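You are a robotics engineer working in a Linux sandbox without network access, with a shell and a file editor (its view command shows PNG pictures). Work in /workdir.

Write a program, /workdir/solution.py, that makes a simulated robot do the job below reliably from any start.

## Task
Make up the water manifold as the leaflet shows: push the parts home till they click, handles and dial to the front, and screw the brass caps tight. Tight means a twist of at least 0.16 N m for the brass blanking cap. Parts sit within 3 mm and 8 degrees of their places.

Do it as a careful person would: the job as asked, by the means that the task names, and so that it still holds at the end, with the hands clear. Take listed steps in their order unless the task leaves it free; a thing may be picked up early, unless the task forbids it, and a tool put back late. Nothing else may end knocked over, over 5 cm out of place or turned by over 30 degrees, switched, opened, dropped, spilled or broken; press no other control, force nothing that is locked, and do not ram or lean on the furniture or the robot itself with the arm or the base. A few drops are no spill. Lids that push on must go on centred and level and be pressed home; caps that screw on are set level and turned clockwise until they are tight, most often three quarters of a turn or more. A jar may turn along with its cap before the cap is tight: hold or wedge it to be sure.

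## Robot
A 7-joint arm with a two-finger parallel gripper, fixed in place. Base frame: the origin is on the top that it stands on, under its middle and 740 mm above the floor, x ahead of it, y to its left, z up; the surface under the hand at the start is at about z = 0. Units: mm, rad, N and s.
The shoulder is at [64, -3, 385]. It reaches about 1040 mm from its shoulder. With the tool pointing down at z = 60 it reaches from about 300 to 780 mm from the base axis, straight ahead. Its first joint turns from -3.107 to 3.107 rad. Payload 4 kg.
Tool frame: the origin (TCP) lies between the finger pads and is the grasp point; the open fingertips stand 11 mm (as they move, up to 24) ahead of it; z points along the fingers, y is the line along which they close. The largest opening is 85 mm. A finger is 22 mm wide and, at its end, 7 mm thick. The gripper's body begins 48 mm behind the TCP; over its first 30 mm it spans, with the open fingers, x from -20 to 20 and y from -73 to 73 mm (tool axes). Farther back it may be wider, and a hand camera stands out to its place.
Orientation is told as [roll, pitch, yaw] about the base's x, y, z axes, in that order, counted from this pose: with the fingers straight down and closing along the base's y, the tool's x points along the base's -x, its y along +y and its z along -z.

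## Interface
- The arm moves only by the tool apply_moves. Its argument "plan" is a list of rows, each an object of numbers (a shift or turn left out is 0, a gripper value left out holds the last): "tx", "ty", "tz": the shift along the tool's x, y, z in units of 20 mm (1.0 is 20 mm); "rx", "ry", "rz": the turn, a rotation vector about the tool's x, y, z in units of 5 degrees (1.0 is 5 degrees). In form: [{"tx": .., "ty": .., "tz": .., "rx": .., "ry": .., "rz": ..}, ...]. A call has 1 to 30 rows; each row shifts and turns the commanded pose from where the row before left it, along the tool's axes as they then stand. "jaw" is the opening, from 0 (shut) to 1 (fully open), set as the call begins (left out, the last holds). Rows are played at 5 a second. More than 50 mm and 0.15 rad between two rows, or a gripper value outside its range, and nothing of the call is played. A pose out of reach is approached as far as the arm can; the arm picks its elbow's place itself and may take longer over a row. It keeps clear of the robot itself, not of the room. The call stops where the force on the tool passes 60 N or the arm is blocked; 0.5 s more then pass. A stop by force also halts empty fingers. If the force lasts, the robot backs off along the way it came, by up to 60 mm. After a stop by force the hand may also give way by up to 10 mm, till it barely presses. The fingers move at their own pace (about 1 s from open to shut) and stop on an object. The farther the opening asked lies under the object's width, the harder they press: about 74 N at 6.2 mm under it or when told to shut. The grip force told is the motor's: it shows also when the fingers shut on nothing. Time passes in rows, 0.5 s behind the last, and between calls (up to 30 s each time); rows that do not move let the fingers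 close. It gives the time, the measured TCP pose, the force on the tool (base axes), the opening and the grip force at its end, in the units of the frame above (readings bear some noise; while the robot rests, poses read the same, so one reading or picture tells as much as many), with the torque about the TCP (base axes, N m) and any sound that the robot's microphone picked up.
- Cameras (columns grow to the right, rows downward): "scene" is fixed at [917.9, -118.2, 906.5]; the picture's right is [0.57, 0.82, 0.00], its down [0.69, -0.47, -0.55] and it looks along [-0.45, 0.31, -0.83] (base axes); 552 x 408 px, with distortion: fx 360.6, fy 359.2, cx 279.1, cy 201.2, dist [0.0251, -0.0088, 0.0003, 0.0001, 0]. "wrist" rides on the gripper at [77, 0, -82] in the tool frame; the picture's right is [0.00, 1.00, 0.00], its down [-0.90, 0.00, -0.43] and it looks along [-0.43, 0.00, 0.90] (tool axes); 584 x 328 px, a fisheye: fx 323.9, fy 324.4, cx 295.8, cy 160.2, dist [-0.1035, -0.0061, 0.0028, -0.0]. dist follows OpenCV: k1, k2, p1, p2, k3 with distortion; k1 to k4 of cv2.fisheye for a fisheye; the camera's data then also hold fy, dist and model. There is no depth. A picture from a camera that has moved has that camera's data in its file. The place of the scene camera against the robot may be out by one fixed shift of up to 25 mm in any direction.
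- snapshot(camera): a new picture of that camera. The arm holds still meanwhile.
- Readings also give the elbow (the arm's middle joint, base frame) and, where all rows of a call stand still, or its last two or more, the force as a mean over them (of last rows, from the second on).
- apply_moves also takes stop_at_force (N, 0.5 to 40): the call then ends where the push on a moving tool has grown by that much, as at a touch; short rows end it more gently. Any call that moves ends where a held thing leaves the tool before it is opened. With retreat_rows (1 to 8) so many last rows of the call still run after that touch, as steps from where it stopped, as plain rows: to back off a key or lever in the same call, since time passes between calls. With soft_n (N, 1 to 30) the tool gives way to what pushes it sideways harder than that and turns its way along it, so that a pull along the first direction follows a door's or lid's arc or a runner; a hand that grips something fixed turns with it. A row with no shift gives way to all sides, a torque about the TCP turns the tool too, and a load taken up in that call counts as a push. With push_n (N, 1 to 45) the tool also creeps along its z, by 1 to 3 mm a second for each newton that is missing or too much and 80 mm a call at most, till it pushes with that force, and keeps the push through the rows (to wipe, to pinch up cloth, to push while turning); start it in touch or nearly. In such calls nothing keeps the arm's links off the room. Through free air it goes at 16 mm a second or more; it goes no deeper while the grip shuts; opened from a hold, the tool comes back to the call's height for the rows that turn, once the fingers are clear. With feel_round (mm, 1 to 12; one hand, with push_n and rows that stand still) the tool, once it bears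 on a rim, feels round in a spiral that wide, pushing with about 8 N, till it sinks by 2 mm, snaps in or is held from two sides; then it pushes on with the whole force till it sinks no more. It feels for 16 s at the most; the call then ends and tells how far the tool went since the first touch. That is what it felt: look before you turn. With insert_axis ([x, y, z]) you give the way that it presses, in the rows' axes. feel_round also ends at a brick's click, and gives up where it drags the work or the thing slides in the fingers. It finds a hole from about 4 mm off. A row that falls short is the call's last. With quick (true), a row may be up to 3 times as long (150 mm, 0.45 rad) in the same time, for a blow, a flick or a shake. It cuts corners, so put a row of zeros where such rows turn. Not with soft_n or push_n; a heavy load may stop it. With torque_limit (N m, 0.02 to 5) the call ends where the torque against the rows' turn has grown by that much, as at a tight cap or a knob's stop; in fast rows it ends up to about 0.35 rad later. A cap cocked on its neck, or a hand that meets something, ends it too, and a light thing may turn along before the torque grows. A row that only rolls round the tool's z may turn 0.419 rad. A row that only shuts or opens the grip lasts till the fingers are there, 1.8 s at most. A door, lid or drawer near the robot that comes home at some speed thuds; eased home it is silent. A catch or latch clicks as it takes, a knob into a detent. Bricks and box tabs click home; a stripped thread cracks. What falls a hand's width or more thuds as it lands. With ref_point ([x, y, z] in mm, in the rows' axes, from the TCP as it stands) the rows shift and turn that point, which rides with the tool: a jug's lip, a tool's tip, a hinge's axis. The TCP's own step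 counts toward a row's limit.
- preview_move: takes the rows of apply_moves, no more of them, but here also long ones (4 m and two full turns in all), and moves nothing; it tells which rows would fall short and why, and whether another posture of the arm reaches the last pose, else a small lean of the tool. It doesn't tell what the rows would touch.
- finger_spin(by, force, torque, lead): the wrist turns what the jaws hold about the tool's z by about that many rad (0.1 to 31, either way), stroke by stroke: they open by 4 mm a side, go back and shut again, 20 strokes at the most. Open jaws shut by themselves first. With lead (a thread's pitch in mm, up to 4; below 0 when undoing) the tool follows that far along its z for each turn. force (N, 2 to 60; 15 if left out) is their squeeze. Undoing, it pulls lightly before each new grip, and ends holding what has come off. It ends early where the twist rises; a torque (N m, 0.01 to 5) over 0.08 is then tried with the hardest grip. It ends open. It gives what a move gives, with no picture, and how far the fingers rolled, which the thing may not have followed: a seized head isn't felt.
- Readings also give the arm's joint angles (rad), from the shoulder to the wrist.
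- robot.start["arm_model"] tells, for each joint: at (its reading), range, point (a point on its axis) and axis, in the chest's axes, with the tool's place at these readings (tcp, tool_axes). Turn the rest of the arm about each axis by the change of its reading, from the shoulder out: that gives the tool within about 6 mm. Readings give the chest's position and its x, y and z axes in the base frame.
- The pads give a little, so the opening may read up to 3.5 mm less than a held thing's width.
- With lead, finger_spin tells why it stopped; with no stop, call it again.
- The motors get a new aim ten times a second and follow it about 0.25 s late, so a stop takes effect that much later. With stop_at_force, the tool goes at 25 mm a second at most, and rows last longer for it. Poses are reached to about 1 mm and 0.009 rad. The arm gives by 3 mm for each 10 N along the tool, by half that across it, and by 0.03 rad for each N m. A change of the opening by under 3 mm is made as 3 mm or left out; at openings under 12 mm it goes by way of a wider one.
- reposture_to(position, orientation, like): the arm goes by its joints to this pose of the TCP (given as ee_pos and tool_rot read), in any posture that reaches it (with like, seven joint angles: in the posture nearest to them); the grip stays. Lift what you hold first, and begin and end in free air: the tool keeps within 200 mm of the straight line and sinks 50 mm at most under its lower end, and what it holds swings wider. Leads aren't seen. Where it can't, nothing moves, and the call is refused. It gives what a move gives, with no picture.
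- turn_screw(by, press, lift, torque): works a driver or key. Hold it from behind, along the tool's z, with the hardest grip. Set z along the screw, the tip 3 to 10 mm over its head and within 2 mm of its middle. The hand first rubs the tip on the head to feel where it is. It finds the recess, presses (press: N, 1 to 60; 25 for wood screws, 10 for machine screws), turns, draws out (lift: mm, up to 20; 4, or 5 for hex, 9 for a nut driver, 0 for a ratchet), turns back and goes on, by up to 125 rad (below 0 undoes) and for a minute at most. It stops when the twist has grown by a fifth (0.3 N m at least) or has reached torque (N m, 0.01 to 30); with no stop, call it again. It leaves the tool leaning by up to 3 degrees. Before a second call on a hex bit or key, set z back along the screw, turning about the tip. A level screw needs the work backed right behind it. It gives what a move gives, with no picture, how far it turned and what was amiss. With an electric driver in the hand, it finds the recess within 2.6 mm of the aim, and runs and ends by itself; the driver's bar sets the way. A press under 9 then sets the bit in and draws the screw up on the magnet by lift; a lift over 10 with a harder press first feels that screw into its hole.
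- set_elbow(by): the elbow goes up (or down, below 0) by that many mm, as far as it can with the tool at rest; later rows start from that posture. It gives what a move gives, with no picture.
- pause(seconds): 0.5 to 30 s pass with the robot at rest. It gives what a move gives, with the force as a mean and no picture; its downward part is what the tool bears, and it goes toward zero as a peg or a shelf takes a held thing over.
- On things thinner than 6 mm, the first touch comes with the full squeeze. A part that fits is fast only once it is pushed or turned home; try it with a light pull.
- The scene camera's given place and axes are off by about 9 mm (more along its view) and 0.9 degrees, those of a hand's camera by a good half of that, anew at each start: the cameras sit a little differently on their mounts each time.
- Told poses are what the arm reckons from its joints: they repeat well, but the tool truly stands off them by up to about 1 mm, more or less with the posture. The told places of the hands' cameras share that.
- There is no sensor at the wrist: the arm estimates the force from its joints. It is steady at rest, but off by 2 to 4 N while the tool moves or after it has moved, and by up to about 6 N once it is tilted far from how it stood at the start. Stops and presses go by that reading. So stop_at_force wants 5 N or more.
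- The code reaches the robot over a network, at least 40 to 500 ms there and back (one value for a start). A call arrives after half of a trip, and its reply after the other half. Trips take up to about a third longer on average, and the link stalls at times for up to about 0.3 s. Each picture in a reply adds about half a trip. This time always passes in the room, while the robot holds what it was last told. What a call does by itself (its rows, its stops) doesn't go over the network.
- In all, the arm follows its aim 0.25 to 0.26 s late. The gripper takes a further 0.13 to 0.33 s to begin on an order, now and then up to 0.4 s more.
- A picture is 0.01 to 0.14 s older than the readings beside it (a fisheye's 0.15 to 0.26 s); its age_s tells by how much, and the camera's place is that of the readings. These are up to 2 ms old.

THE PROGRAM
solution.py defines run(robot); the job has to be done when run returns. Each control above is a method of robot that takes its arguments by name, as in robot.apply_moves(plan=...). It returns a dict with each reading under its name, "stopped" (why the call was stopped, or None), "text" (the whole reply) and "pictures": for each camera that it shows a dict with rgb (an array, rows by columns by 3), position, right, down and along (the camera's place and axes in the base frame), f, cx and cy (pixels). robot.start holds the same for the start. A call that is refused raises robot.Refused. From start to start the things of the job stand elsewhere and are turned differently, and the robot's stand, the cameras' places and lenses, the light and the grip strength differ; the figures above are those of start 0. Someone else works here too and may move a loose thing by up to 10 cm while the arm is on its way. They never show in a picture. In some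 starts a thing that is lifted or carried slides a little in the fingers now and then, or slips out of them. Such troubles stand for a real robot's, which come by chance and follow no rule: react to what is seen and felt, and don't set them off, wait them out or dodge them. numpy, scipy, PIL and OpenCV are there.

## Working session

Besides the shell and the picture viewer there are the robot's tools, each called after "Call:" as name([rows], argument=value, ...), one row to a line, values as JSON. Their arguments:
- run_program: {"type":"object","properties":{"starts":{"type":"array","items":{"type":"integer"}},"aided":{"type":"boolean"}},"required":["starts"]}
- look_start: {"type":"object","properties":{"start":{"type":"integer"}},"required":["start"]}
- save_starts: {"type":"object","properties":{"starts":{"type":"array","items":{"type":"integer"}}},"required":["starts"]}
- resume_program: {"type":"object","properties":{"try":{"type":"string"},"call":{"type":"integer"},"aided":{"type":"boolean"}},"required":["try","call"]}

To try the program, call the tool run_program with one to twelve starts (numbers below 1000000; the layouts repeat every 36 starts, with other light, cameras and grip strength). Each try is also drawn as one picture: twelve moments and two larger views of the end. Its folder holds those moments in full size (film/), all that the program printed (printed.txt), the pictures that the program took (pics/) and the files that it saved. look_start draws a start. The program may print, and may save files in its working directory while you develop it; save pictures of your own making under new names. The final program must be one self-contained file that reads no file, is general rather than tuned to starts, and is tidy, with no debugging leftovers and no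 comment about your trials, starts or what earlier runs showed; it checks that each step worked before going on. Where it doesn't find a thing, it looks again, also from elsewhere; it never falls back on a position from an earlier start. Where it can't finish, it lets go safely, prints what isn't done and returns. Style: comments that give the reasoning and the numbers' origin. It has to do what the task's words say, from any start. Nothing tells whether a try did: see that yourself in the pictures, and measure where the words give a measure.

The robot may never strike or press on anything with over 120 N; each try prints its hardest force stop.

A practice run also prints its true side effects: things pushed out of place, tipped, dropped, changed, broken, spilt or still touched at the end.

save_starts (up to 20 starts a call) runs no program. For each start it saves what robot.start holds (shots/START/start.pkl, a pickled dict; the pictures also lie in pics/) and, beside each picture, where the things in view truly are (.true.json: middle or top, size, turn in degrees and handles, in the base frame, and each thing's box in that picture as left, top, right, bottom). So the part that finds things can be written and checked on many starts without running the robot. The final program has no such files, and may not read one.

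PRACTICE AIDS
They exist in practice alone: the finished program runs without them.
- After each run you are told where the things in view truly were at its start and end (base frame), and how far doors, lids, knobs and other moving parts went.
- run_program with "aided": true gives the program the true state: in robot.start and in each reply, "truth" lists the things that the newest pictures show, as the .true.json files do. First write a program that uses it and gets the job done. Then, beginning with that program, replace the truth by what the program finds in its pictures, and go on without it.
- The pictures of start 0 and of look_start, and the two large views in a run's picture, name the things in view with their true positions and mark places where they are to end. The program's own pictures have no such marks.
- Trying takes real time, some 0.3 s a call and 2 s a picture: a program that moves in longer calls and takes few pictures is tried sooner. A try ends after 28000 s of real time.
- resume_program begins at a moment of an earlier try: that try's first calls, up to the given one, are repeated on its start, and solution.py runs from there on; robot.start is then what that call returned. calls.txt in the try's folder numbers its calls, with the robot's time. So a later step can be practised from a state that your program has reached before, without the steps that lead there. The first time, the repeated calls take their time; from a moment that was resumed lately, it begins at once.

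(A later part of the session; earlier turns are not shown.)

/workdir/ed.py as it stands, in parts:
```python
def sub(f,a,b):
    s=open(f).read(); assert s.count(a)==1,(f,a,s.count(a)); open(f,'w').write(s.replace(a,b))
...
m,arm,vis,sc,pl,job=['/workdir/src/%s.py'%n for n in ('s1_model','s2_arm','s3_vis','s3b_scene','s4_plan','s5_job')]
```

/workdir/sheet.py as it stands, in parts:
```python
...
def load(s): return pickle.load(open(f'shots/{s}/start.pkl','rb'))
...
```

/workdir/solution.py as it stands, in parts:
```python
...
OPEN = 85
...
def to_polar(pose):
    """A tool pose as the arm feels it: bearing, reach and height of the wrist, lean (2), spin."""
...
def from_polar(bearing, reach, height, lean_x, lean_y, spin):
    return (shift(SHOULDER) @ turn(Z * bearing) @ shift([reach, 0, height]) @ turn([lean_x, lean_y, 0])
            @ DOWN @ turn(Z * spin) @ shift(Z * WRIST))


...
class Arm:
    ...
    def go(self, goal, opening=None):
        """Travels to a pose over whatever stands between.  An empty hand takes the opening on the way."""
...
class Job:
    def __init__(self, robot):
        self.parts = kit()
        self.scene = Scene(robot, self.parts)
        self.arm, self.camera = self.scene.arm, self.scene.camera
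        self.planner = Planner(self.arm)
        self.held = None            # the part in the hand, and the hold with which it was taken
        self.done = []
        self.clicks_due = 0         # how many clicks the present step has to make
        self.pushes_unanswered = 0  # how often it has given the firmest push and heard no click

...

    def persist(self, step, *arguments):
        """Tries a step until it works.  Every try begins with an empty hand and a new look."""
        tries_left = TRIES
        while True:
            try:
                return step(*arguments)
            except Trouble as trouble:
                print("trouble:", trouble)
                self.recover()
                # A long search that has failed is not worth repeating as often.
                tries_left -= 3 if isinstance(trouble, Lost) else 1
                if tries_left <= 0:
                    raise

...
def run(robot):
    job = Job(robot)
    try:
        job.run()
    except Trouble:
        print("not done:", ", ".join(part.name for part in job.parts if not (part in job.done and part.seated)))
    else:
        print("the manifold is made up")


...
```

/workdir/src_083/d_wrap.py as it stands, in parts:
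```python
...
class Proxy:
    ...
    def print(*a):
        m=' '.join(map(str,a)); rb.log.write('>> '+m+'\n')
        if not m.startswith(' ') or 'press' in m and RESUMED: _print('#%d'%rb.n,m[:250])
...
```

```bash
cd /workdir; python - <<'E'
import pickle,glob
seen=set()
for f in sorted(glob.glob('shots/*/start.pkl')):
    s=pickle.load(open(f,'rb'))
    seen.add((tuple(round(v/20)*20 for v in s['ee_pos']),tuple(round(v,1)+0 for v in s['tool_rot'])))
print(len(glob.glob('shots/*/start.pkl')),sorted(seen))
E
cat src/s3_vis.py | sed -n 1,200p
```

```text
36 [((60, -500, 260), (0.0, 0.0, 0.0)), ((60, -460, 300), (0.0, 0.0, 0.0)), ((180, -420, 300), (0.0, 0.0, 0.0)), ((200, 400, 340), (0.0, 0.0, 0.0)), ((220, -400, 360), (0.0, 0.0, 0.0)), ((220, 400, 320), (0.0, 0.0, 0.0)), ((240, 340, 360), (0.0, 0.0, 0.0)), ((260, -380, 340), (0.0, 0.0, 0.0)), ((280, -360, 360), (0.0, 0.0, 0.0)), ((280, 340, 320), (0.0, 0.0, 0.0)), ((300, 340, 360), (0.0, 0.0, 0.0)), ((300, 360, 380), (0.0, 0.0, 0.0)), ((380, -260, 320), (0.0, 0.0, 0.0)), ((420, -340, 320), (0.0, 0.0, 0.0)), ((420, -240, 320), (0.0, 0.0, 0.0)), ((420, 180, 360), (0.0, 0.0, 0.0)), ((460, -260, 300), (0.0, 0.0, 0.0)), ((460, 80, 360), (0.0, 0.0, 0.0)), ((460, 100, 380), (0.0, 0.0, 0.0)), ((460, 180, 280), (0.0, 0.0, 0.0)), ((480, -260, 320), (0.0, 0.0, 0.0)), ((480, 60, 340), (0.0, 0.0, 0.0)), ((500, -240, 320), (0.0, 0.0, 0.0)), ((520, -140, 300), (0.0, 0.0, 0.0)), ((520, -140, 340), (0.0, 0.0, 0.0)), ((520, -140, 360), (0.0, 0.0, 0.0)), ((520, -100, 340), (0.0, 0.0, 0.0)), ((520, 60, 260), (0.0, 0.0, 0.0)), ((520, 140, 320), (0.0, 0.0, 0.0)), ((520, 160, 320), (0.0, 0.0, 0.0)), ((520, 180, 340), (0.0, 0.0, 0.0)), ((540, -140, 340), (0.0, 0.0, 0.0)), ((540, -40, 280), (0.0, 0.0, 0.0)), ((540, 40, 300), (0.0, 0.0, 0.0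)), ((540, 40, 340), (0.0, 0.0, 0.0)), ((560, 80, 300), (0.0, 0.0, 0.0))]


# ---------------------------------------------------------------------------- pictures

# How each colour looks beside the bench's wood, which takes out exposure and colour cast.  A row
# is a share, then mean and spread of three log ratios: brightness, red to green, blue to green.
# The figures are the clusters that the things' pixels form in light, in shade and in glare.
COLOURS = {
    "bench": [(0.60, 0.0, 0.12, 0.0, 0.018, 0.0, 0.026), (0.20, -0.3, 0.3, 0.02, 0.022, -0.02, 0.035),
              (0.17, 0.13, 0.12, -0.04, 0.022, 0.06, 0.032), (0.02, -1.0, 0.5, 0.0, 0.05, 0.0, 0.07)],
    "white": [(0.8, 0.42, 0.18, -0.17, 0.03, 0.24, 0.036), (0.2, -0.1, 0.28, -0.11, 0.05, 0.16, 0.06)],
    "dial": [(0.6, 0.2, 0.3, -0.17, 0.03, 0.24, 0.04), (0.4, 0.0, 0.35, -0.08, 0.04, 0.13, 0.05)],
    "dark": [(0.8, -0.55, 0.42, -0.17, 0.032, 0.25, 0.038), (0.2, -1.4, 0.35, -0.05, 0.07, 0.08, 0.1)],
    "brass": [(0.5, -0.4, 0.4, 0.03, 0.055, -0.41, 0.09), (0.45, -0.9, 0.35, 0.17, 0.07, -0.68, 0.17),
              (0.05, 0.4, 0.15, -0.08, 0.06, -0.4, 0.12)],
    "polished": [(0.45, -0.4, 0.4, 0.03, 0.055, -0.41, 0.09), (0.35, -0.9, 0.35, 0.17, 0.07, -0.68, 0.17),
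                 (0.15, 0.55, 0.25, -0.13, 0.07, -0.2, 0.2), (0.05, 0.55, 0.15, -0.18, 0.04, 0.16, 0.12)],
    "copper": [(0.45, -0.8, 0.25, 0.53, 0.07, -0.52, 0.13), (0.4, -0.65, 0.35, 0.35, 0.1, -0.27, 0.12),
               (0.15, -2.1, 0.4, 0.66, 0.22, 0.0, 0.25)],
    "blue": [(0.6, -0.35, 0.3, -0.6, 0.12, 0.78, 0.09), (0.4, -0.3, 0.45, -0.36, 0.1, 0.6, 0.11)],
    "red": [(0.5, -0.85, 0.35, 0.9, 0.16, 0.07, 0.1), (0.5, -0.2, 0.3, 0.47, 0.22, 0.19, 0.06)],
    "green": [(0.65, -0.75, 0.35, -0.76, 0.15, -0.29, 0.1), (0.35, -0.2, 0.3, -0.5, 0.14, -0.05, 0.11)],
}
ANY_COLOUR = 0.06       # density of a colour that is none of these
# A colour only has to be likelier than the bench, since white in shade may look like dark in glare.
# But the gauge's dial has to be told from its back.
RIVALS = {"bench": [], "dial": ["bench", "dark"]}
# Pure white has no hue left; it comes from white things and from glare on brass.
BURNT_OUT = {"white": 0.9, "dial": 0.9, "polished": 0.7, "brass": 0.5, "bench": -0.5}
CLIPPED = 250           # a channel that reads more than this may truly be any brighter
TO_RATIOS = np.float32([[1 / 3, 1, 0], [1 / 3, -1, -1], [1 / 3, 0, 1]])


def log_colours(rgb):
    """Brightness and the two colour ratios; 8 counts are added to calm the noise in the dark."""
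    return np.log(rgb.astype(np.float32) + 8) @ TO_RATIOS


def colour_misfit(logs, clipped, colour):
    """How the pixels differ from a colour, once their clipped channels are raised to suit it."""
    misfit, some = logs - np.float32(colour), clipped.any(-1)
    excess, clipped = misfit[some] @ np.linalg.inv(TO_RATIOS), clipped[some]
    gain = np.where(clipped, -np.inf, excess).max(-1, keepdims=True)
    misfit[some] = np.where(clipped, np.maximum(excess, gain), excess) @ TO_RATIOS
    return misfit


def colour_evidence(rgb, wood):
    """For each colour an image that runs from -1 (surely not) to 1 (surely so)."""
    image = cv2.GaussianBlur(rgb.astype(np.float32), (0, 0), 0.6)
    logs, clipped = log_colours(image), image > CLIPPED
    # The exposure changes from picture to picture, so the wood's brightness is read from each.
    misfit = colour_misfit(logs, clipped, np.r_[0, wood])
    is_wood = (np.abs(misfit[..., 1:]).max(-1) < 0.06) & ~clipped.all(-1)
    level = np.median(misfit[is_wood, 0]) if is_wood.mean() > 0.05 else np.log(150)
    grain = (1.2 * np.exp(-logs[..., :1])) ** 2
    density = {}
    for colour, rows in COLOURS.items():
        density[colour] = 0
        for share, *figures in rows:
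            variance = np.float32(figures[1::2]) ** 2 + grain
            exponent = (colour_misfit(logs, clipped, np.r_[level, wood] + figures[0::2]) ** 2 / variance).sum(-1)
            density[colour] += share * np.exp(-exponent / 2) / np.sqrt((2 * np.pi) ** 3 * variance.prod(-1))
    evidence = {}
    for colour, own in density.items():
        other = ANY_COLOUR + sum(density[rival] for rival in RIVALS.get(colour, ["bench"]))
        evidence[colour] = ((own - other) / (own + other)).astype(np.float32)
        evidence[colour][clipped.all(-1)] = BURNT_OUT.get(colour, 0)
    return evidence


def edge_tensor(rgb):
    """Products of the colour gradients (xx, xy, yy) over the local brightness."""
    image = cv2.GaussianBlur(rgb.astype(np.float32), (0, 0), 0.7)
    light = cv2.GaussianBlur(image.mean(-1), (0, 0), 5)[..., None] + 25
    # Shadows and highlights change the brightness alone, so a change of hue counts for more.
    image = 2.5 * image - 1.9 * image.mean(-1, keepdims=True)
    gx, gy = (cv2.Scharr(image, -1, *order) / (32 * light) for order in ((1, 0), (0, 1)))
    return np.dstack([(gx * gx).sum(-1), (gx * gy).sum(-1), (gy * gy).sum(-1)])


def told_pose(picture):
    """The camera's pose as the robot tells it: x to the right, y down, z along the view."""
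    return frame(picture["position"], picture["along"], np.array(picture["right"], float))


class View:
    """A picture of the wrist camera.  The camera's mount is shared, so a calibration reaches all views."""

    def __init__(self, picture, camera, width):
        self.camera, self.told = camera, told_pose(picture)
        self.rgb = np.asarray(picture["rgb"])
        self.usable = camera.image_circle.copy()
        hand, from_tool = hand_points(width), np.linalg.inv(camera.in_tool @ camera.mount)
        for side in (1, -1):
            finger = carry(from_tool, hand[(hand[:, 2] > -60) & (side * hand[:, 1] > 0)])
            hull = cv2.convexHull(camera.pixels(finger).round().astype(np.int32))
            cv2.fillConvexPoly(self.usable, hull, 0)
            cv2.polylines(self.usable, [hull], True, 0, 21)

    def evidence(self):
        return {colour: image * self.usable for colour, image in colour_evidence(self.rgb, self.camera.wood).items()}

    def edges(self):
        return edge_tensor(self.rgb) * self.usable[..., None]

    @property
    def pose(self):
        return self.told @ self.camera.mount

    @property
    def eye(self):
        return self.pose[:3, 3]

    def project(self, points):
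        return self.camera.pixels(carry(np.linalg.inv(self.pose), points))

    def sample(self, image, points):
        """The image's values where the points show, and 0 outside of the picture."""
        pixels = self.project(points).astype(np.float32)
        table = np.resize(pixels, (pixels.size // 2048 + 1, 1024, 2))       # remap wants short rows
        values = cv2.remap(image, table, None, cv2.INTER_LINEAR).reshape(-1, *image.shape[2:])
        return values[:pixels.size // 2].reshape(pixels.shape[:-1] + image.shape[2:])

    def uncovered(self, thing, grow):
        """A mask of the pixels that the thing leaves free.  Board and rack do not count: parts may lie on them."""
        solids = [solid for solid in thing.solids if solid.colour != "plain"]
        if not solids:
            return 1
        rays = self.camera.rays[::2, ::2] @ self.pose[:3, :3].T
        free = np.isinf(Thing(thing.name, solids, thing.pose).entry(self.eye, rays.reshape(-1, 3), grow))
        return cv2.resize(np.float32(free).reshape(rays.shape[:2]), self.usable.shape[::-1])

    def shows(self, points, hiders, rim=0):
        """Which points lie in the usable part of the picture, rim pixels from its edge, and are not hidden."""
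        usable = cv2.erode(self.usable, np.ones((2 * rim + 1,) * 2, np.uint8), borderValue=0)
        return (self.sample(usable, points) > 0.9) & in_sight(points, self.eye, hiders)


class Camera:
    """The wrist camera.  mount is its true pose relative to the told one, wood the bench's hue."""

    def __init__(self, arm):
        picture = arm.reading["pictures"]["wrist"]
        self.arm, self.mount, self.wood = arm, np.eye(4), None
        self.in_tool = np.linalg.inv(arm.measured) @ told_pose(picture)
        self.focus, self.centre = np.array([picture["f"], picture["fy"]]), np.array([picture["cx"], picture["cy"]])
        self.bend = np.r_[np.array(picture["dist"])[::-1], 1]
        offsets = (np.dstack(np.indices(np.shape(picture["rgb"])[:2])[::-1]) - self.centre + 1e-6) / self.focus
        radius, angles = np.linalg.norm(offsets, axis=-1), np.linspace(0, 1.35, 300)
        angle = np.interp(radius, angles * np.polyval(self.bend, angles ** 2), angles)
        self.rays = np.dstack([unit(offsets) * np.sin(angle)[..., None], np.cos(angle)])
        # The lens lights the picture up to 0.88 focal lengths from its middle.
        self.image_circle = (radius < 0.86).astype(np.float32)
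        self.image_circle[[0, -1]] = 0

    def pixels(self, points):
        """Pixels of points in the camera's frame, by OpenCV's fisheye model."""
        off_axis = np.hypot(points[..., 0], points[..., 1]) + 1e-9
        angle = np.minimum(np.arctan2(off_axis, points[..., 2]), 1.35)
        scale = angle * np.polyval(self.bend, angle ** 2) / off_axis
        return points[..., :2] * scale[..., None] * self.focus + self.centre

    def shoot(self):
        # A picture is up to 0.26 s old, so the arm has to have stood still for that long.
        self.arm.call("pause", seconds=0.5)
        return View(self.arm.robot.snapshot(camera="wrist")["pictures"]["wrist"], self, self.arm.width)

    def learn_wood(self, views):
        """Of all that shows in pictures from above, the wood is the only large thing that is warm in hue."""
        logs = log_colours(np.concatenate([v.rgb[(v.usable > 0) & (v.rgb.max(-1) < CLIPPED)] for v in views]))
        hues = logs[logs[:, 0] > np.median(logs[:, 0]) - 0.2, 1:]
        warmth = hues[:, 0] - hues[:, 1]
        self.wood = np.median(hues[warmth > np.percentile(warmth, 70)], axis=0)
        for reach in (0.12, 0.08, 0.08):
            self.wood = np.median(hues[np.abs(hues - self.wood).max(-1) < reach], axis=0)

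    def viewpoints(self, target, distance, sight, spin):
        """Tool poses that aim the camera at the target, the nearest to the wished sight and spin first."""
        to_tool, options = np.linalg.inv(self.in_tool), []
        around = frame(target, sight, X + 0.01 * Y)
        for off, side in [(0, 0)] + list(itertools.product((15, 30, 45), range(0, 360, 45))):
            for roll in range(0, 360, 20):
                pose = around @ turn(Z * side * DEG) @ turn(X * off * DEG) @ turn(Z * (roll - side) * DEG)
                tool = pose @ shift(-Z * distance) @ to_tool
                cost = strain(tool) + 3 * off * DEG + 2 * max(0, lean_of(tool) - 30 * DEG)
                if cost < np.inf:
                    # A high wrist near the robot's axis leans the elbow back to where it cannot pass the pole.
                    _, reach, height, _, _, own_spin = to_polar(tool)
                    cost += max(0, min(height - 40, 275) - reach) / 15
                    options.append((cost + 0.8 * abs(own_spin - spin), tool))
        for _, tool in sorted(options, key=lambda option: option[0]):
            if (self.arm.clearance([tool], OPEN)[0] >= 20 and carry(tool, hand_points(OPEN))[:, 2].min() > 20
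                    and in_sight(target[None], (tool @ self.in_tool)[:3, 3], self.arm.obstacles(), slack=50)[0]):
                yield tool

    def look(self, target, distance, sight=-Z, spin=None):
        """Takes a picture of the target from about this distance."""
```

```bash
cd /workdir; python - <<'E'
from ed import *
sub(job,'''        self.held = None            # the part''','''        self.first_bearing = to_polar(self.arm.pose)[0]
        self.held = None            # the part''')
sub(job,'''    def persist(self, step, *arguments):''','''    def stand_back(self):
        """Takes the empty hand half a metre above the bench, on the side where it began."""
        with contextlib.suppress(Trouble):
            self.arm.go(from_polar(self.first_bearing, 400, 420, 0, 0, 0), OPEN)

    def persist(self, step, *arguments):''')
sub(job,'''        print("the manifold is made up")''','''        print("the manifold is made up")
    job.stand_back()''')
E
./mk.sh; python lint.py; awk 'length>120' solution.py; tail -14 solution.py; grep -n "print(\|open(\|import " solution.py; sed -n 200,424p src/s3_vis.py
```

```text
2240 solution.py
unused outline ring
unused distance points
unused __init__ rolls
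unused clearance ignore
unused genexpr grow
unused refine across
unused refine turns
unused refine batch
unused __init__ corners
unused cover thing
unused evidence grid
unused search cells
unused known but
unused proposals chart
unused looks_at_seat part
unused leaning_tools z
unused holds loose
unused fitting seat
unused resting far
unused resting spot
unused rests hold
global never used Exception
        cap.pose, cap.turned = cap.seat.copy(), 0
        if not any(self.put_aside(cap, margin) for margin in (7, 2.5)):
            raise Trouble("the hand finds no way to take the cap off")


def run(robot):
    job = Job(robot)
    try:
        job.run()
    except Trouble:
        print("not done:", ", ".join(part.name for part in job.parts if not (part in job.done and part.seated)))
    else:
        print("the manifold is made up")
    job.stand_back()
7:import contextlib
8:import functools
9:import itertools
11:import cv2
12:import numpy as np
13:from scipy.optimize import least_squares
14:from scipy.spatial.transform import Rotation
1886:                print("trouble:", trouble)
2056:                print("trouble:", trouble)
2237:        print("not done:", ", ".join(part.name for part in job.parts if not (part in job.done and part.seated)))
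2239:        print("the manifold is made up")
        """Takes a picture of the target from about this distance."""
        if spin is None:
            spin = np.clip(to_polar(self.arm.pose)[5], -1.5, 1.5)
        for tool in itertools.islice(self.viewpoints(np.array(target, float), distance, sight, spin), 0, 36, 3):
            try:
                self.arm.go(tool, OPEN)
            except NoWay:
                continue
            return self.shoot()
        raise NoWay("no place from which to look")


# ---------------------------------------------------------------------------- matching models

def cast(thing, eye, step):
    """Points on the thing as an eye in its frame sees it, by colour; "bench" is a halo round it."""
    across = frame(thing.bounds.pose[:3, 3], thing.bounds.pose[:3, 3] - eye, X + 0.1 * Y + 0.01 * Z)
    corners = carry(np.linalg.inv(across) @ thing.bounds.pose, lattice(*zip(-thing.bounds.half, thing.bounds.half)))
    distance = np.linalg.norm(across[:3, 3] - eye)
    reach = np.abs(corners[:, :2] * distance / np.maximum(distance + corners[:, 2:], distance / 3)).max(0) + 12
    rays = unit(carry(across, lattice(*(np.arange(step / 2 - r, r, step) for r in reach), [0])) - eye)
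    depths = np.array([solid.entry(eye, rays) for solid in thing.solids])
    depth, colours = depths.min(0), np.array([solid.colour or "" for solid in thing.solids])[depths.argmin(0)]
    inner, outer = (np.min([s.entry(eye, rays, grow) for s in thing.solids if s.colour in COLOURS], axis=0)
                    for grow in (3, 9))
    halo = np.isinf(inner) & np.isfinite(outer)
    faces = {"bench": eye + rays[halo] * (outer[halo, None] + 9)}
    for colour in sorted(set(colours[np.isfinite(depth)]) & set(COLOURS)):
        hit = np.isfinite(depth) & (colours == colour)
        faces[colour] = eye + rays[hit] * depth[hit, None]
    return faces


class Sketch:
    """How a thing would show in a view: coloured points on its faces and points on its outline."""

    def __init__(self, thing, view, others):
        self.view, pose = view, thing.pose
        eye = carry(np.linalg.inv(pose), view.eye[None])[0]
        pixel = np.linalg.norm(thing.middle - view.eye) / view.camera.focus[0]
        step = max(pixel, np.sqrt(np.prod(np.sort(thing.bounds.half)[1:]) / 250))

        faces = cast(thing, eye, step)
        whole = sum(len(points) for colour, points in faces.items() if colour != "bench")
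        self.faces = {colour: points[view.shows(carry(pose, points), others)] for colour, points in faces.items()}
        self.halo = self.faces.pop("bench")
        self.count = sum(map(len, self.faces.values()))
        self.share = self.count / max(whole, 1)
        self.area = self.count * (step / pixel) ** 2            # in pixels
        # A valve is told from the other white parts by its own colour, however little of that shows.
        self.main_colours = [colour for colour, points in self.faces.items()
                             if len(points) > (0 if thing.name == colour + " valve" else self.count / 8)]
        points, tangents = map(np.concatenate, zip(*(s.outline(eye, 1.5 * step) for s in thing.solids if s.colour)))
        seen = view.shows(carry(pose, points), others + [thing]) & (thing.distance(points) > -0.1)
        self.outline = points[seen]
        along = view.project(carry(pose, self.outline + tangents[seen])) - view.project(carry(pose, self.outline))
        self.length = np.linalg.norm(along, axis=1) + 1e-9
        ny, nx = along.T / self.length * [[-1], [1]]
        self.across = np.c_[nx * nx, 2 * nx * ny, ny * ny]

    def colour_match(self, poses):
        """From -1 to 1: how well the picture's colours bear out the thing at each of the poses."""
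        view = self.view
        total = sum(view.sample(view.evidence[c], carry(poses, p)).sum(-1) for c, p in self.faces.items())
        return total / max(self.count, 1)

    def verdict(self, pose):
        """The colour match, held down where one of the thing's main colours is lacking."""
        each = [self.view.sample(self.view.evidence[c], carry(pose, self.faces[c])).mean() for c in self.main_colours]
        return min(self.colour_match(pose), min(each) + 0.8)

    def halo_match(self, poses):
        return self.view.sample(self.view.evidence["bench"], carry(poses, self.halo)).sum(-1) / max(len(self.halo), 1)

    def edge_match(self, poses):
        """From 0 to about 1: how well the picture's edges follow the outline."""
        tensor = self.view.sample(self.view.edges, carry(poses, self.outline))
        across = np.maximum((tensor * self.across).sum(-1), 0)
        strength = np.log1p(across / (0.002 + tensor[..., 0] + tensor[..., 2] - across).clip(0.002)) / 3
        return strength @ self.length / max(self.length.sum(), 1e-9)

    def match(self, poses):
        return self.colour_match(poses) + 0.3 * self.halo_match(poses) + self.edge_match(poses)


def refine(thing, views, others, reach, finest=0.15, slant=0):
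    """Moves the thing to where it matches the views best, within reach (x, y, z, yaw), coarse to fine.

    The axis of a lying part may also rise or fall by up to slant.  Returns the colour match and the
    edge match there; a view counts by the area that it shows.
    """
    step = np.r_[reach, slant] / 2
    for level in itertools.count():
        if level in (0, 2):
            sketches = [s for s in (Sketch(thing, view, others) for view in views) if s.count > 8 and s.share > 0.25]
            if not sketches:
                return -1, 0
            weights = np.array([s.area for s in sketches]) / sum(s.area for s in sketches)
        offsets = lattice(*(np.arange(-2, 3) * s if s else [0] for s in step))
        # Up to three figures change at once, in batches: that bounds the time and the memory.
        offsets = offsets[np.count_nonzero(offsets, axis=1) <= 3]
        across = np.cross(Z, thing.pose[:3, 2])
        turns = {(yaw, rise): shift(thing.middle) @ turn(Z * yaw + across * rise) @ shift(-thing.middle) @ thing.pose
                 for yaw, rise in np.unique(offsets[:, 3:], axis=0)}
        poses = np.array([turns[yaw, rise] for yaw, rise in offsets[:, 3:]])
        poses[:, :3, 3] += offsets[:, :3]
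        batches = [poses[i:i + 64] for i in range(0, len(poses), 64)]
        scores = np.concatenate([weights @ [s.match(batch) for s in sketches] for batch in batches])
        thing.pose = poses[np.argmax(scores - 1e-6 * np.abs(offsets).sum(1))]
        if step[:3].max() <= finest:
            return weights @ [(s.verdict(thing.pose), s.edge_match(thing.pose)) for s in sketches]
        step /= 2


def has_slid(thing, before, after):
    """Whether a held thing, whose pose is that at the first view, shows elsewhere in the second.

    Between the jaws it can only move up or down the picture, where a row is some 0.4 mm.  Only the
    directions of the edges along its outline are compared, since polished faces mirror the room.
    """
    def directions(view):
        xx, xy, yy = view.edges.transpose(2, 0, 1)
        return np.dstack([xx - yy, 2 * xy]) / (0.004 + xx + yy)[..., None]

    band = (before.uncovered(thing, -3) - before.uncovered(thing, 3)) * before.usable > 0.5
    first, second = directions(before)[band].ravel(), directions(after)
    return abs(max(range(-40, 41), key=lambda rows: first @ unit(np.roll(second, rows, 0)[band].ravel() + 1e-9))) > 3


class Chart:
    """Maps that pool several views, leaving out where known things show.

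    They cover a level rectangle, given by two corners in the frame of a pose, with cells step apart.
    """

    def __init__(self, views, known, pose, corners, step):
        self.views, self.pose, self.step = views, pose, step
        self.axes = [np.arange(corners[0][i], corners[1][i], step) for i in (0, 1)]
        self.masks, self.tables = [view.usable for view in views], {}
        for thing in known:
            self.cover(thing)

    def cover(self, thing):
        self.masks = [mask * view.uncovered(thing, 4) for mask, view in zip(self.masks, self.views)]
        self.tables.clear()

    def covers(self, point):
        local = carry(np.linalg.inv(self.pose), point[None])[0]
        return all(axis[0] < local[i] < axis[-1] for i, axis in enumerate(self.axes))

    def evidence(self, colour, height):
        """The map of a colour's evidence at a height; near and steep views count the most."""
        if height not in self.tables:
            grid = carry(self.pose, lattice(*self.axes, [height])).reshape(len(self.axes[0]), -1, 3)
            self.tables[height] = [(view.project(grid).astype(np.float32),
                                    np.float32(400 * view.eye[2] / np.linalg.norm(grid - view.eye, axis=-1) ** 2) ** 2)
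                                   for view in self.views]
        total, weight = 0, 0.02
        for view, mask, (pixels, trust) in zip(self.views, self.masks, self.tables[height]):
            total += trust * cv2.remap(view.evidence[colour] * mask, pixels, None, cv2.INTER_LINEAR)
            weight += trust * cv2.remap(mask, pixels, None, cv2.INTER_LINEAR)
        return total / weight

    def search(self, thing, rest):
        """Scores and poses of the three best matches of the thing in this way of resting."""
        # From straight above a standing pipe shows next to nothing, so that is drawn from one side.
        eye = 3000 * (Z + 0.4 * X * (thing.kind == "pipe" and is_upright(rest)))
        faces = cast(thing, carry(np.linalg.inv(rest), eye[None])[0], self.step / 2)
        # A colour counts by the root of its area, so that a small handle tells the valves apart.
        inside = sum(np.sqrt(len(points)) for colour, points in faces.items() if colour != "bench")
        # The thing is cut into level layers of one colour; each is slid over the map for its height.
        layers = []
        for colour, points in faces.items():
            points = carry(rest, points)
            levels = points[:, 2] // 40
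            for level in set(levels):
                layer = points[levels == level]
                weight = 0.7 / len(points) if colour == "bench" else 1 / (inside * np.sqrt(len(points)))
                layers.append((weight * self.evidence(colour, round(layer[:, 2].mean() / 5) * 5), layer))
        reach = int(max(np.linalg.norm(layer[:, :2], axis=1).max() for _, layer in layers) / self.step) + 1
        cells = (np.arange(-reach, reach + 2) - 0.5) * self.step
        yaws, scores = spaced(0, 2 * np.pi, 2 / reach)[1:], []
        for yaw in yaws:
            kernels = [np.histogram2d(*carry(turn(Z * yaw), layer)[:, :2].T, cells)[0] for _, layer in layers]
            scores.append(sum(cv2.filter2D(image, -1, kernel, borderType=cv2.BORDER_CONSTANT)
                              for (image, _), kernel in zip(layers, kernels)))
        best, found = np.max(scores, axis=0), []
        for _ in range(3):
            i, j = np.unravel_index(best.argmax(), best.shape)
            yaw = yaws[np.argmax([image[i, j] for image in scores])]
            found.append((best[i, j], self.pose @ on_bench(self.axes[0][i], self.axes[1][j], yaw) @ rest))
            cv2.circle(best, (int(j), int(i)), reach // 2, -9, -1)
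        return found


def calibrate(camera, board, close, far):
    """Finds the camera's mount and the manifold's pose from where the ports' mouths show in the views.

    Close views that differ by the tool's spin tell the mount's side shift, the ports' known
    spacing tells its depth, and the far views its tilt.  Returns the misfit in pixels.
    """
    mouths = np.array([(x, 0, PORT_MOUTH) for x in PORTS], float)
    for views, reach in ((close, (24, 24, 24, 0.06)), (close + far, (4, 4, 0, 0.02))):
        sightings = []
        for view in views:
            seen = Thing("manifold", board.solids, board.pose)
            refine(seen, [view], [], reach, finest=1)
            for mouth in mouths:
                one = Thing("port", port(mouth[0]), seen.pose)
                _, edge = refine(one, [view], [], (2, 2, 0, 0), finest=0.1)
                if edge > 0.3 and view.shows(carry(one.pose, mouth[None]), [], rim=15)[0]:
                    sightings.append((view, mouth, view.project(carry(one.pose, mouth[None]))[0]))

        def misfits(values):
            camera.mount = shift(values[:3]) @ turn(values[3:6] / 1000)
            board.pose = on_bench(values[6], values[7], values[8] / 1000)
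            errors = [view.project(carry(board.pose, mouth[None]))[0] - pixel for view, mouth, pixel in sightings]
            # The mount is off by some 6 mm and 8 mrad; that weak prior steadies the solution.
            return np.r_[np.ravel(errors), values[:6] / (20, 20, 30, 15, 15, 15)]

        if len(sightings) < 8:
            return np.inf
        guess = np.r_[np.zeros(6), board.pose[:2, 3], 1000 * yaw_of(board.pose)]
        errors = misfits(least_squares(misfits, guess, loss="soft_l1", f_scale=0.7).x)[:-6]
    return np.sqrt(np.mean(errors ** 2))
```

```bash
cd /workdir; cp solution.py final_084.py
```

```text
(no output)
```

Call:
run_program(starts=[252,253,254,255,256,257,258,259,260,261])

```text
start 252: the program ran to its end; ended at 2157 s after 816 calls; force stops 0; side effects: none; picture: runs/084_start252/film.png
truly, at the start (base frame, mm): long copper pipe middle [80.0, 298.0, 54.0], turned 0.0 degrees; short copper pipe middle [224.0, 298.0, 39.0], turned 0.0 degrees; long copper pipe middle [128.0, 298.0, 54.0], turned 0.0 degrees; short copper pipe middle [176.0, 298.0, 39.0], turned 0.0 degrees; blue service valve middle [865.0, 140.0, 14.0], turned 128.0 degrees; red service valve middle [595.0, 397.0, 14.0], turned 78.0 degrees; green service valve middle [640.0, 94.0, 14.0], turned 176.0 degrees; brass blanking cap middle [621.0, 214.0, 9.0], turned 72.0 degrees; brass blanking cap middle [715.0, 202.0, 9.0], turned -107.0 degrees; brass blanking cap middle [736.0, 292.0, 9.0], turned -119.0 degrees; straight coupler middle [315.0, 359.0, 13.0], turned 130.0 degrees; test gauge middle [179.0, 182.0, 12.0], turned -95.0 degrees; manifold leaflet middle [322.0, 519.0, 133.0], turned -7.0 degrees
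truly, at the end (base frame, mm): long copper pipe middle [321.0, 213.0, 97.0], turned -10.0 degrees; short copper pipe middle [519.0, 213.0, 82.0], turned -30.0 degrees; long copper pipe middle [453.0, 213.0, 97.0], turned -51.0 degrees; short copper pipe middle [387.0, 213.0, 82.0], turned -21.0 degrees; blue service valve middle [321.0, 206.0, 153.0], turned 0.0 degrees; red service valve middle [387.0, 206.0, 123.0], turned 0.0 degrees; green service valve middle [453.0, 206.0, 153.0], turned 3.0 degrees; brass blanking cap middle [387.0, 213.0, 154.0], turned -81.0 degrees; brass blanking cap middle [453.0, 213.0, 184.0], turned 72.0 degrees; brass blanking cap middle [321.0, 213.0, 184.0], turned 61.0 degrees; straight coupler middle [519.0, 213.0, 117.0], turned 95.0 degrees; test gauge middle [519.0, 213.0, 167.0], turned 0.0 degrees
trouble: the held thing left the tool; the commanded pose is now the measured one
the manifold is made up

start 253: the program ran to its end; ended at 1932 s after 827 calls; force stops 0; side effects: none; picture: runs/084_start253/film.png
truly, at the start (base frame, mm): long copper pipe middle [649.0, 228.0, 54.0], turned -135.0 degrees; short copper pipe middle [547.0, 126.0, 39.0], turned -135.0 degrees; long copper pipe middle [615.0, 194.0, 54.0], turned -135.0 degrees; short copper pipe middle [581.0, 160.0, 39.0], turned -135.0 degrees; blue service valve middle [215.0, 39.0, 14.0], turned 169.0 degrees; red service valve middle [227.0, -255.0, 14.0], turned 114.0 degrees; green service valve middle [307.0, 194.0, 14.0], turned -91.0 degrees; brass blanking cap middle [162.0, -110.0, 9.0], turned -170.0 degrees; brass blanking cap middle [87.0, -145.0, 9.0], turned 35.0 degrees; brass blanking cap middle [17.0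, -266.0, 9.0], turned -155.0 degrees; straight coupler middle [497.0, 23.0, 13.0], turned -19.0 degrees; test gauge middle [746.0, 147.0, 12.0], turned -7.0 degrees
truly, at the end (base frame, mm): long copper pipe middle [325.0, 24.0, 97.0], turned -143.0 degrees; long copper pipe middle [419.0, 117.0, 97.0], turned -134.0 degrees; blue service valve middle [414.0, 122.0, 153.0], turned -135.0 degrees; red service valve middle [367.0, 75.0, 123.0], turned -134.0 degrees; green service valve middle [321.0, 29.0, 153.0], turned -136.0 degrees; brass blanking cap middle [372.0, 71.0, 154.0], turned 64.0 degrees; brass blanking cap middle [419.0, 117.0, 184.0], turned -50.0 degrees; brass blanking cap middle [325.0, 24.0, 184.0], turned 107.0 degrees; straight coupler middle [279.0, -23.0, 117.0], turned -43.0 degrees; test gauge middle [279.0, -23.0, 167.0], turned -133.0 degrees
the manifold is made up

start 254: the program ran to its end; ended at 2056 s after 897 calls; force stops 0; side effects: none; picture: runs/084_start254/film.png
truly, at the start (base frame, mm): long copper pipe middle [298.0, 620.0, 54.0], turned -90.0 degrees; short copper pipe middle [298.0, 476.0, 39.0], turned -90.0 degrees; long copper pipe middle [298.0, 572.0, 54.0], turned -90.0 degrees; short copper pipe middle [298.0, 524.0, 39.0], turned -90.0 degrees; blue service valve middle [42.0, 351.0, 14.0], turned -177.0 degrees; red service valve middle [390.0, -199.0, 14.0], turned -84.0 degrees; green service valve middle [417.0, 80.0, 14.0], turned 122.0 degrees; brass blanking cap middle [242.0, 75.0, 9.0], turned -67.0 degrees; brass blanking cap middle [200.0, -87.0, 9.0], turned -124.0 degrees; brass blanking cap middle [361.0, -120.0, 9.0], turned 114.0 degrees; straight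 coupler middle [363.0, 267.0, 13.0], turned 151.0 degrees; test gauge middle [360.0, 453.0, 12.0], turned -12.0 degrees
truly, at the end (base frame, mm): long copper pipe middle [213.0, 247.0, 97.0], turned -112.0 degrees; short copper pipe middle [213.0, 313.0, 82.0], turned -91.0 degrees; long copper pipe middle [213.0, 379.0, 97.0], turned -77.0 degrees; short copper pipe middle [213.0, 181.0, 82.0], turned -122.0 degrees; blue service valve middle [206.0, 379.0, 153.0], turned -91.0 degrees; red service valve middle [206.0, 313.0, 123.0], turned -89.0 degrees; green service valve middle [206.0, 247.0, 153.0], turned -90.0 degrees; brass blanking cap middle [213.0, 379.0, 184.0], turned -116.0 degrees; brass blanking cap middle [213.0, 247.0, 184.0], turned 132.0 degrees; brass blanking cap middle [213.0, 313.0, 154.0], turned 27.0 degrees; straight coupler middle [213.0, 181.0, 117.0], turned -62.0 degrees; test gauge middle [213.0, 181.0, 167.0], turned -90.0 degrees
trouble: the held thing left the tool; the commanded pose is now the measured one
trouble: the cap has slid in the fingers
trouble: the jaws closed to 0 mm, which is not the cap
the manifold is made up

start 255: the program ran to its end; ended at 2266 s after 851 calls; force stops 0; side effects: none; picture: runs/084_start255/film.png
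truly, at the start (base frame, mm): long copper pipe middle [770.0, 152.0, 54.0], turned -180.0 degrees; short copper pipe middle [626.0, 152.0, 39.0], turned -180.0 degrees; long copper pipe middle [722.0, 152.0, 54.0], turned -180.0 degrees; short copper pipe middle [674.0, 152.0, 39.0], turned -180.0 degrees; blue service valve middle [407.0, 405.0, 14.0], turned 66.0 degrees; red service valve middle [40.0, 293.0, 14.0], turned 2.0 degrees; green service valve middle [329.0, 473.0, 14.0], turned -89.0 degrees; brass blanking cap middle [203.0, 198.0, 9.0], turned 98.0 degrees; brass blanking cap middle [163.0, 86.0, 9.0], turned -49.0 degrees; brass blanking cap middle [174.0, 302.0, 9.0], turned -164.0 degrees; straight coupler middle [554.0, 372.0, 13.0], turned 46.0 degrees; test gauge middle [612.0, 94.0, 12.0], turned -104.0 degrees
truly, at the end (base frame, mm): long copper pipe middle [529.0, 237.0, 97.0], turned -163.0 degrees; long copper pipe middle [397.0, 237.0, 97.0], turned -160.0 degrees; short copper pipe middle [463.0, 237.0, 82.0], turned -163.0 degrees; blue service valve middle [529.0, 244.0, 153.0], turned 179.0 degrees; red service valve middle [463.0, 244.0, 123.0], turned -180.0 degrees; green service valve middle [397.0, 244.0, 153.0], turned -180.0 degrees; brass blanking cap middle [529.0, 237.0, 184.0], turned -118.0 degrees; brass blanking cap middle [463.0, 237.0, 154.0], turned 107.0 degrees; brass blanking cap middle [397.0, 237.0, 184.0], turned -16.0 degrees; straight coupler middle [331.0, 237.0, 117.0], turned -84.0 degrees; test gauge middle [331.0, 237.0, 167.0], turned 180.0 degrees
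trouble: the held thing left the tool; the commanded pose is now the measured one
trouble: the jaws closed to 0 mm, which is not the coupler
the manifold is made up

start 256: the program ran to its end; ended at 2137 s after 866 calls; force stops 0; side effects: none; picture: runs/084_start256/film.png
truly, at the start (base frame, mm): short copper pipe middle [224.0, 298.0, 39.0], turned 0.0 degrees; long copper pipe middle [128.0, 298.0, 54.0], turned 0.0 degrees; short copper pipe middle [176.0, 298.0, 39.0], turned 0.0 degrees; blue service valve middle [524.0, 67.0, 14.0], turned 168.0 degrees; red service valve middle [801.0, 359.0, 14.0], turned -116.0 degrees; green service valve middle [795.0, 20.0, 14.0], turned -170.0 degrees; brass blanking cap middle [637.0, 198.0, 9.0], turned -156.0 degrees; brass blanking cap middle [641.0, 353.0, 9.0], turned 0.0 degrees; brass blanking cap middle [785.0, 165.0, 9.0], turned -20.0 degrees; straight coupler middle [394.0, 6.0, 13.0], turned 78.0 degrees; test gauge middle [-3.0, 332.0, 48.0], turned -50.0 degrees
truly, at the end (base frame, mm): long copper pipe middle [321.0, 213.0, 97.0], turned -6.0 degrees; blue service valve middle [321.0, 206.0, 153.0], turned 2.0 degrees; red service valve middle [387.0, 206.0, 123.0], turned 0.0 degrees; green service valve middle [453.0, 206.0, 153.0], turned 1.0 degrees; brass blanking cap middle [387.0, 213.0, 154.0], turned 49.0 degrees; brass blanking cap middle [321.0, 213.0, 184.0], turned -178.0 degrees; brass blanking cap middle [453.0, 213.0, 184.0], turned 171.0 degrees; straight coupler middle [519.0, 213.0, 117.0], turned -69.0 degrees; test gauge middle [519.0, 213.0, 167.0], turned 0.0 degrees
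trouble: the held thing left the tool; the commanded pose is now the measured one
trouble: the held thing left the tool; the commanded pose is now the measured one
trouble: the held thing left the tool; the commanded pose is now the measured one
the manifold is made up

start 257: the program ran to its end; ended at 1943 s after 812 calls; force stops 0; side effects: none; picture: runs/084_start257/film.png
truly, at the start (base frame, mm): long copper pipe middle [298.0, 20.0, 54.0], turned -90.0 degrees; short copper pipe middle [298.0, -124.0, 39.0], turned -90.0 degrees; long copper pipe middle [298.0, -28.0, 54.0], turned -90.0 degrees; short copper pipe middle [298.0, -76.0, 39.0], turned -90.0 degrees; blue service valve middle [76.0, -340.0, 14.0], turned -13.0 degrees; red service valve middle [84.0, -565.0, 14.0], turned -72.0 degrees; green service valve middle [102.0, -464.0, 14.0], turned -168.0 degrees; brass blanking cap middle [247.0, -565.0, 9.0], turned -121.0 degrees; brass blanking cap middle [320.0, -628.0, 9.0], turned -62.0 degrees; brass blanking cap middle [355.0, -736.0, 9.0], turned -104.0 degrees; straight coupler middle [342.0, -91.0, 13.0], turned -15.0 degrees; test gauge middle [471.0, -41.0, 12.0], turned -40.0 degrees; manifold leaflet middle [501.0, -344.0, 133.0], turned -87.0 degrees
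truly, at the end (base frame, mm): long copper pipe middle [213.0, -221.0, 97.0], turned -134.0 degrees; blue service valve middle [206.0, -221.0, 153.0], turned -89.0 degrees; red service valve middle [206.0, -287.0, 123.0], turned -90.0 degrees; green service valve middle [206.0, -353.0, 153.0], turned -91.0 degrees; brass blanking cap middle [213.0, -287.0, 154.0], turned 70.0 degrees; brass blanking cap middle [213.0, -221.0, 184.0], turned 127.0 degrees; brass blanking cap middle [213.0, -353.0, 184.0], turned 85.0 degrees; straight coupler middle [213.0, -419.0, 117.0], turned -88.0 degrees; test gauge middle [213.0, -419.0, 167.0], turned -92.0 degrees
the manifold is made up

start 258: the program ran to its end; ended at 1977 s after 802 calls; force stops 0; side effects: none; picture: runs/084_start258/film.png
truly, at the start (base frame, mm): long copper pipe middle [267.0, 154.0, 54.0], turned -45.0 degrees; short copper pipe middle [369.0, 52.0, 39.0], turned -45.0 degrees; long copper pipe middle [301.0, 120.0, 54.0], turned -45.0 degrees; short copper pipe middle [335.0, 86.0, 39.0], turned -45.0 degrees; blue service valve middle [539.0, -472.0, 14.0], turned -30.0 degrees; red service valve middle [517.0, -342.0, 14.0], turned -140.0 degrees; green service valve middle [769.0, -185.0, 14.0], turned 168.0 degrees; brass blanking cap middle [610.0, -177.0, 9.0], turned 15.0 degrees; brass blanking cap middle [693.0, -213.0, 9.0], turned 36.0 degrees; brass blanking cap middle [819.0, -367.0, 9.0], turned -15.0 degrees; straight coupler middle [365.0, 151.0, 13.0], turned -73.0 degrees; test gauge middle [477.0, -72.0, 17.0], turned 86.0 degrees
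truly, at the end (base frame, mm): long copper pipe middle [378.0, -76.0, 97.0], turned -107.0 degrees; long copper pipe middle [471.0, -170.0, 97.0], turned -97.0 degrees; blue service valve middle [373.0, -81.0, 153.0], turned -47.0 degrees; red service valve middle [419.0, -128.0, 123.0], turned -45.0 degrees; green service valve middle [466.0, -174.0, 153.0], turned -45.0 degrees; brass blanking cap middle [424.0, -123.0, 154.0], turned 169.0 degrees; brass blanking cap middle [378.0, -76.0, 184.0], turned -130.0 degrees; brass blanking cap middle [471.0, -170.0, 184.0], turned 153.0 degrees; straight coupler middle [518.0, -216.0, 117.0], turned -124.0 degrees; test gauge middle [518.0, -216.0, 167.0], turned -44.0 degrees
the manifold is made up

start 259: the program ran to its end; ended at 1994 s after 842 calls; force stops 0; side effects: none; picture: runs/084_start259/film.png
truly, at the start (base frame, mm): short copper pipe middle [224.0, 298.0, 39.0], turned 0.0 degrees; long copper pipe middle [128.0, 298.0, 54.0], turned 0.0 degrees; short copper pipe middle [176.0, 298.0, 39.0], turned 0.0 degrees; blue service valve middle [389.0, 84.0, 14.0], turned 102.0 degrees; red service valve middle [575.0, 131.0, 14.0], turned -107.0 degrees; green service valve middle [499.0, 55.0, 14.0], turned -1.0 degrees; brass blanking cap middle [607.0, 338.0, 9.0], turned -166.0 degrees; brass blanking cap middle [782.0, 285.0, 9.0], turned 27.0 degrees; brass blanking cap middle [802.0, 161.0, 9.0], turned 66.0 degrees; straight coupler middle [260.0, 140.0, 13.0], turned 71.0 degrees; test gauge middle [357.0, 337.0, 12.0], turned 26.0 degrees
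truly, at the end (base frame, mm): long copper pipe middle [321.0, 213.0, 97.0], turned -16.0 degrees; long copper pipe middle [453.0, 213.0, 97.0], turned -51.0 degrees; blue service valve middle [321.0, 206.0, 153.0], turned 1.0 degrees; red service valve middle [387.0, 206.0, 123.0], turned 0.0 degrees; green service valve middle [453.0, 206.0, 153.0], turned 1.0 degrees; brass blanking cap middle [321.0, 213.0, 184.0], turned 22.0 degrees; brass blanking cap middle [387.0, 213.0, 154.0], turned -109.0 degrees; brass blanking cap middle [453.0, 213.0, 184.0], turned -101.0 degrees; straight coupler middle [519.0, 213.0, 117.0], turned -35.0 degrees; test gauge middle [519.0, 213.0, 167.0], turned 1.0 degrees
trouble: the jaws closed to 0 mm, which is not the cap
the manifold is made up

start 260: the program ran to its end; ended at 1943 s after 788 calls; force stops 0; side effects: none; picture: runs/084_start260/film.png
truly, at the start (base frame, mm): long copper pipe middle [267.0, 154.0, 54.0], turned -45.0 degrees; short copper pipe middle [369.0, 52.0, 39.0], turned -45.0 degrees; long copper pipe middle [301.0, 120.0, 54.0], turned -45.0 degrees; short copper pipe middle [335.0, 86.0, 39.0], turned -45.0 degrees; blue service valve middle [485.0, -312.0, 14.0], turned 11.0 degrees; red service valve middle [590.0, -370.0, 14.0], turned 48.0 degrees; green service valve middle [614.0, -289.0, 14.0], turned -118.0 degrees; brass blanking cap middle [611.0, -174.0, 9.0], turned -41.0 degrees; brass blanking cap middle [755.0, -276.0, 9.0], turned 141.0 degrees; brass blanking cap middle [803.0, -313.0, 9.0], turned 92.0 degrees; straight coupler middle [196.0, -181.0, 13.0], turned -80.0 degrees; test gauge middle [280.0, 32.0, 12.0], turned 155.0 degrees
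truly, at the end (base frame, mm): long copper pipe middle [378.0, -76.0, 97.0], turned -94.0 degrees; short copper pipe middle [518.0, -216.0, 82.0], turned -81.0 degrees; long copper pipe middle [471.0, -170.0, 97.0], turned -108.0 degrees; short copper pipe middle [424.0, -123.0, 82.0], turned -76.0 degrees; blue service valve middle [373.0, -81.0, 153.0], turned -45.0 degrees; red service valve middle [419.0, -127.0, 123.0], turned -49.0 degrees; green service valve middle [466.0, -174.0, 153.0], turned -48.0 degrees; brass blanking cap middle [378.0, -76.0, 184.0], turned 130.0 degrees; brass blanking cap middle [424.0, -123.0, 154.0], turned -53.0 degrees; brass blanking cap middle [471.0, -170.0, 184.0], turned -93.0 degrees; straight coupler middle [518.0, -216.0, 117.0], turned -107.0 degrees; test gauge middle [518.0, -216.0, 167.0], turned -46.0 degrees
trouble: stopped in row 6: the held thing left the tool; the commanded pose is now the measured one
the manifold is made up

start 261: the program ran to its end; ended at 2061 s after 726 calls; force stops 0; side effects: none; picture: runs/084_start261/film.png
truly, at the start (base frame, mm): long copper pipe middle [298.0, 20.0, 54.0], turned -90.0 degrees; short copper pipe middle [298.0, -124.0, 39.0], turned -90.0 degrees; long copper pipe middle [298.0, -28.0, 54.0], turned -90.0 degrees; short copper pipe middle [298.0, -76.0, 39.0], turned -90.0 degrees; blue service valve middle [211.0, -531.0, 14.0], turned 148.0 degrees; red service valve middle [173.0, -753.0, 14.0], turned -23.0 degrees; green service valve middle [34.0, -552.0, 14.0], turned 71.0 degrees; brass blanking cap middle [352.0, -571.0, 9.0], turned -124.0 degrees; brass blanking cap middle [257.0, -640.0, 9.0], turned -65.0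 degrees; brass blanking cap middle [354.0, -746.0, 9.0], turned -29.0 degrees; straight coupler middle [432.0, -53.0, 13.0], turned -174.0 degrees; test gauge middle [349.0, -229.0, 12.0], turned -175.0 degrees; manifold leaflet middle [528.0, -355.0, 133.0], turned -97.0 degrees
truly, at the end (base frame, mm): long copper pipe middle [213.0, -221.0, 97.0], turned -147.0 degrees; long copper pipe middle [213.0, -353.0, 97.0], turned -153.0 degrees; short copper pipe middle [213.0, -287.0, 82.0], turned -114.0 degrees; blue service valve middle [206.0, -221.0, 153.0], turned -89.0 degrees; red service valve middle [206.0, -287.0, 123.0], turned -90.0 degrees; green service valve middle [206.0, -353.0, 153.0], turned -89.0 degrees; brass blanking cap middle [213.0, -287.0, 154.0], turned 52.0 degrees; brass blanking cap middle [213.0, -221.0, 184.0], turned 142.0 degrees; brass blanking cap middle [213.0, -353.0, 184.0], turned 173.0 degrees; straight coupler middle [213.0, -419.0, 117.0], turned -134.0 degrees; test gauge middle [213.0, -419.0, 167.0], turned -90.0 degrees
the manifold is made up
```

```bash
cd /workdir; cmp solution.py runs/084_start252/solution.py && echo same; head -5 runs/084_start252/calls.txt | cut -c1-250; grep -m2 "finger_spin" runs/084_start252/calls.txt | cut -c1-400; for d in runs/084_start2*; do echo $d spins=$(grep -c finger_spin $d/calls.txt) torque=$(grep -c "torque asked" $d/calls.txt) snaps=$(grep -i "snap" $d/calls.txt | grep -vc snapshot) pops=$(grep -ci "pop" $d/calls.txt) thud=$(grep -ci thud $d/calls.txt) slips=$(grep -c "left the tool" $d/printed.txt); done; ls runs/084_start256
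```

```text
same
1 7.1 s reposture_to
2 8.4 s pause
3 8.9 s snapshot
4 11.7 s reposture_to
5 13.0 s pause
429 1096.5 s finger_spin
610 1600.4 s finger_spin
runs/084_start252 spins=3 torque=0 snaps=0 pops=0 thud=0 slips=1
runs/084_start253 spins=3 torque=0 snaps=0 pops=0 thud=0 slips=0
runs/084_start254 spins=3 torque=0 snaps=0 pops=0 thud=0 slips=1
runs/084_start255 spins=3 torque=0 snaps=0 pops=0 thud=0 slips=1
runs/084_start256 spins=3 torque=0 snaps=0 pops=0 thud=0 slips=3
runs/084_start257 spins=3 torque=0 snaps=0 pops=0 thud=0 slips=0
runs/084_start258 spins=3 torque=0 snaps=0 pops=0 thud=0 slips=0
runs/084_start259 spins=3 torque=0 snaps=0 pops=0 thud=0 slips=0
runs/084_start260 spins=3 torque=0 snaps=0 pops=0 thud=0 slips=1
runs/084_start261 spins=3 torque=0 snaps=0 pops=0 thud=0 slips=0
calls.txt
film
film.png
pics
printed.txt
solution.py
```

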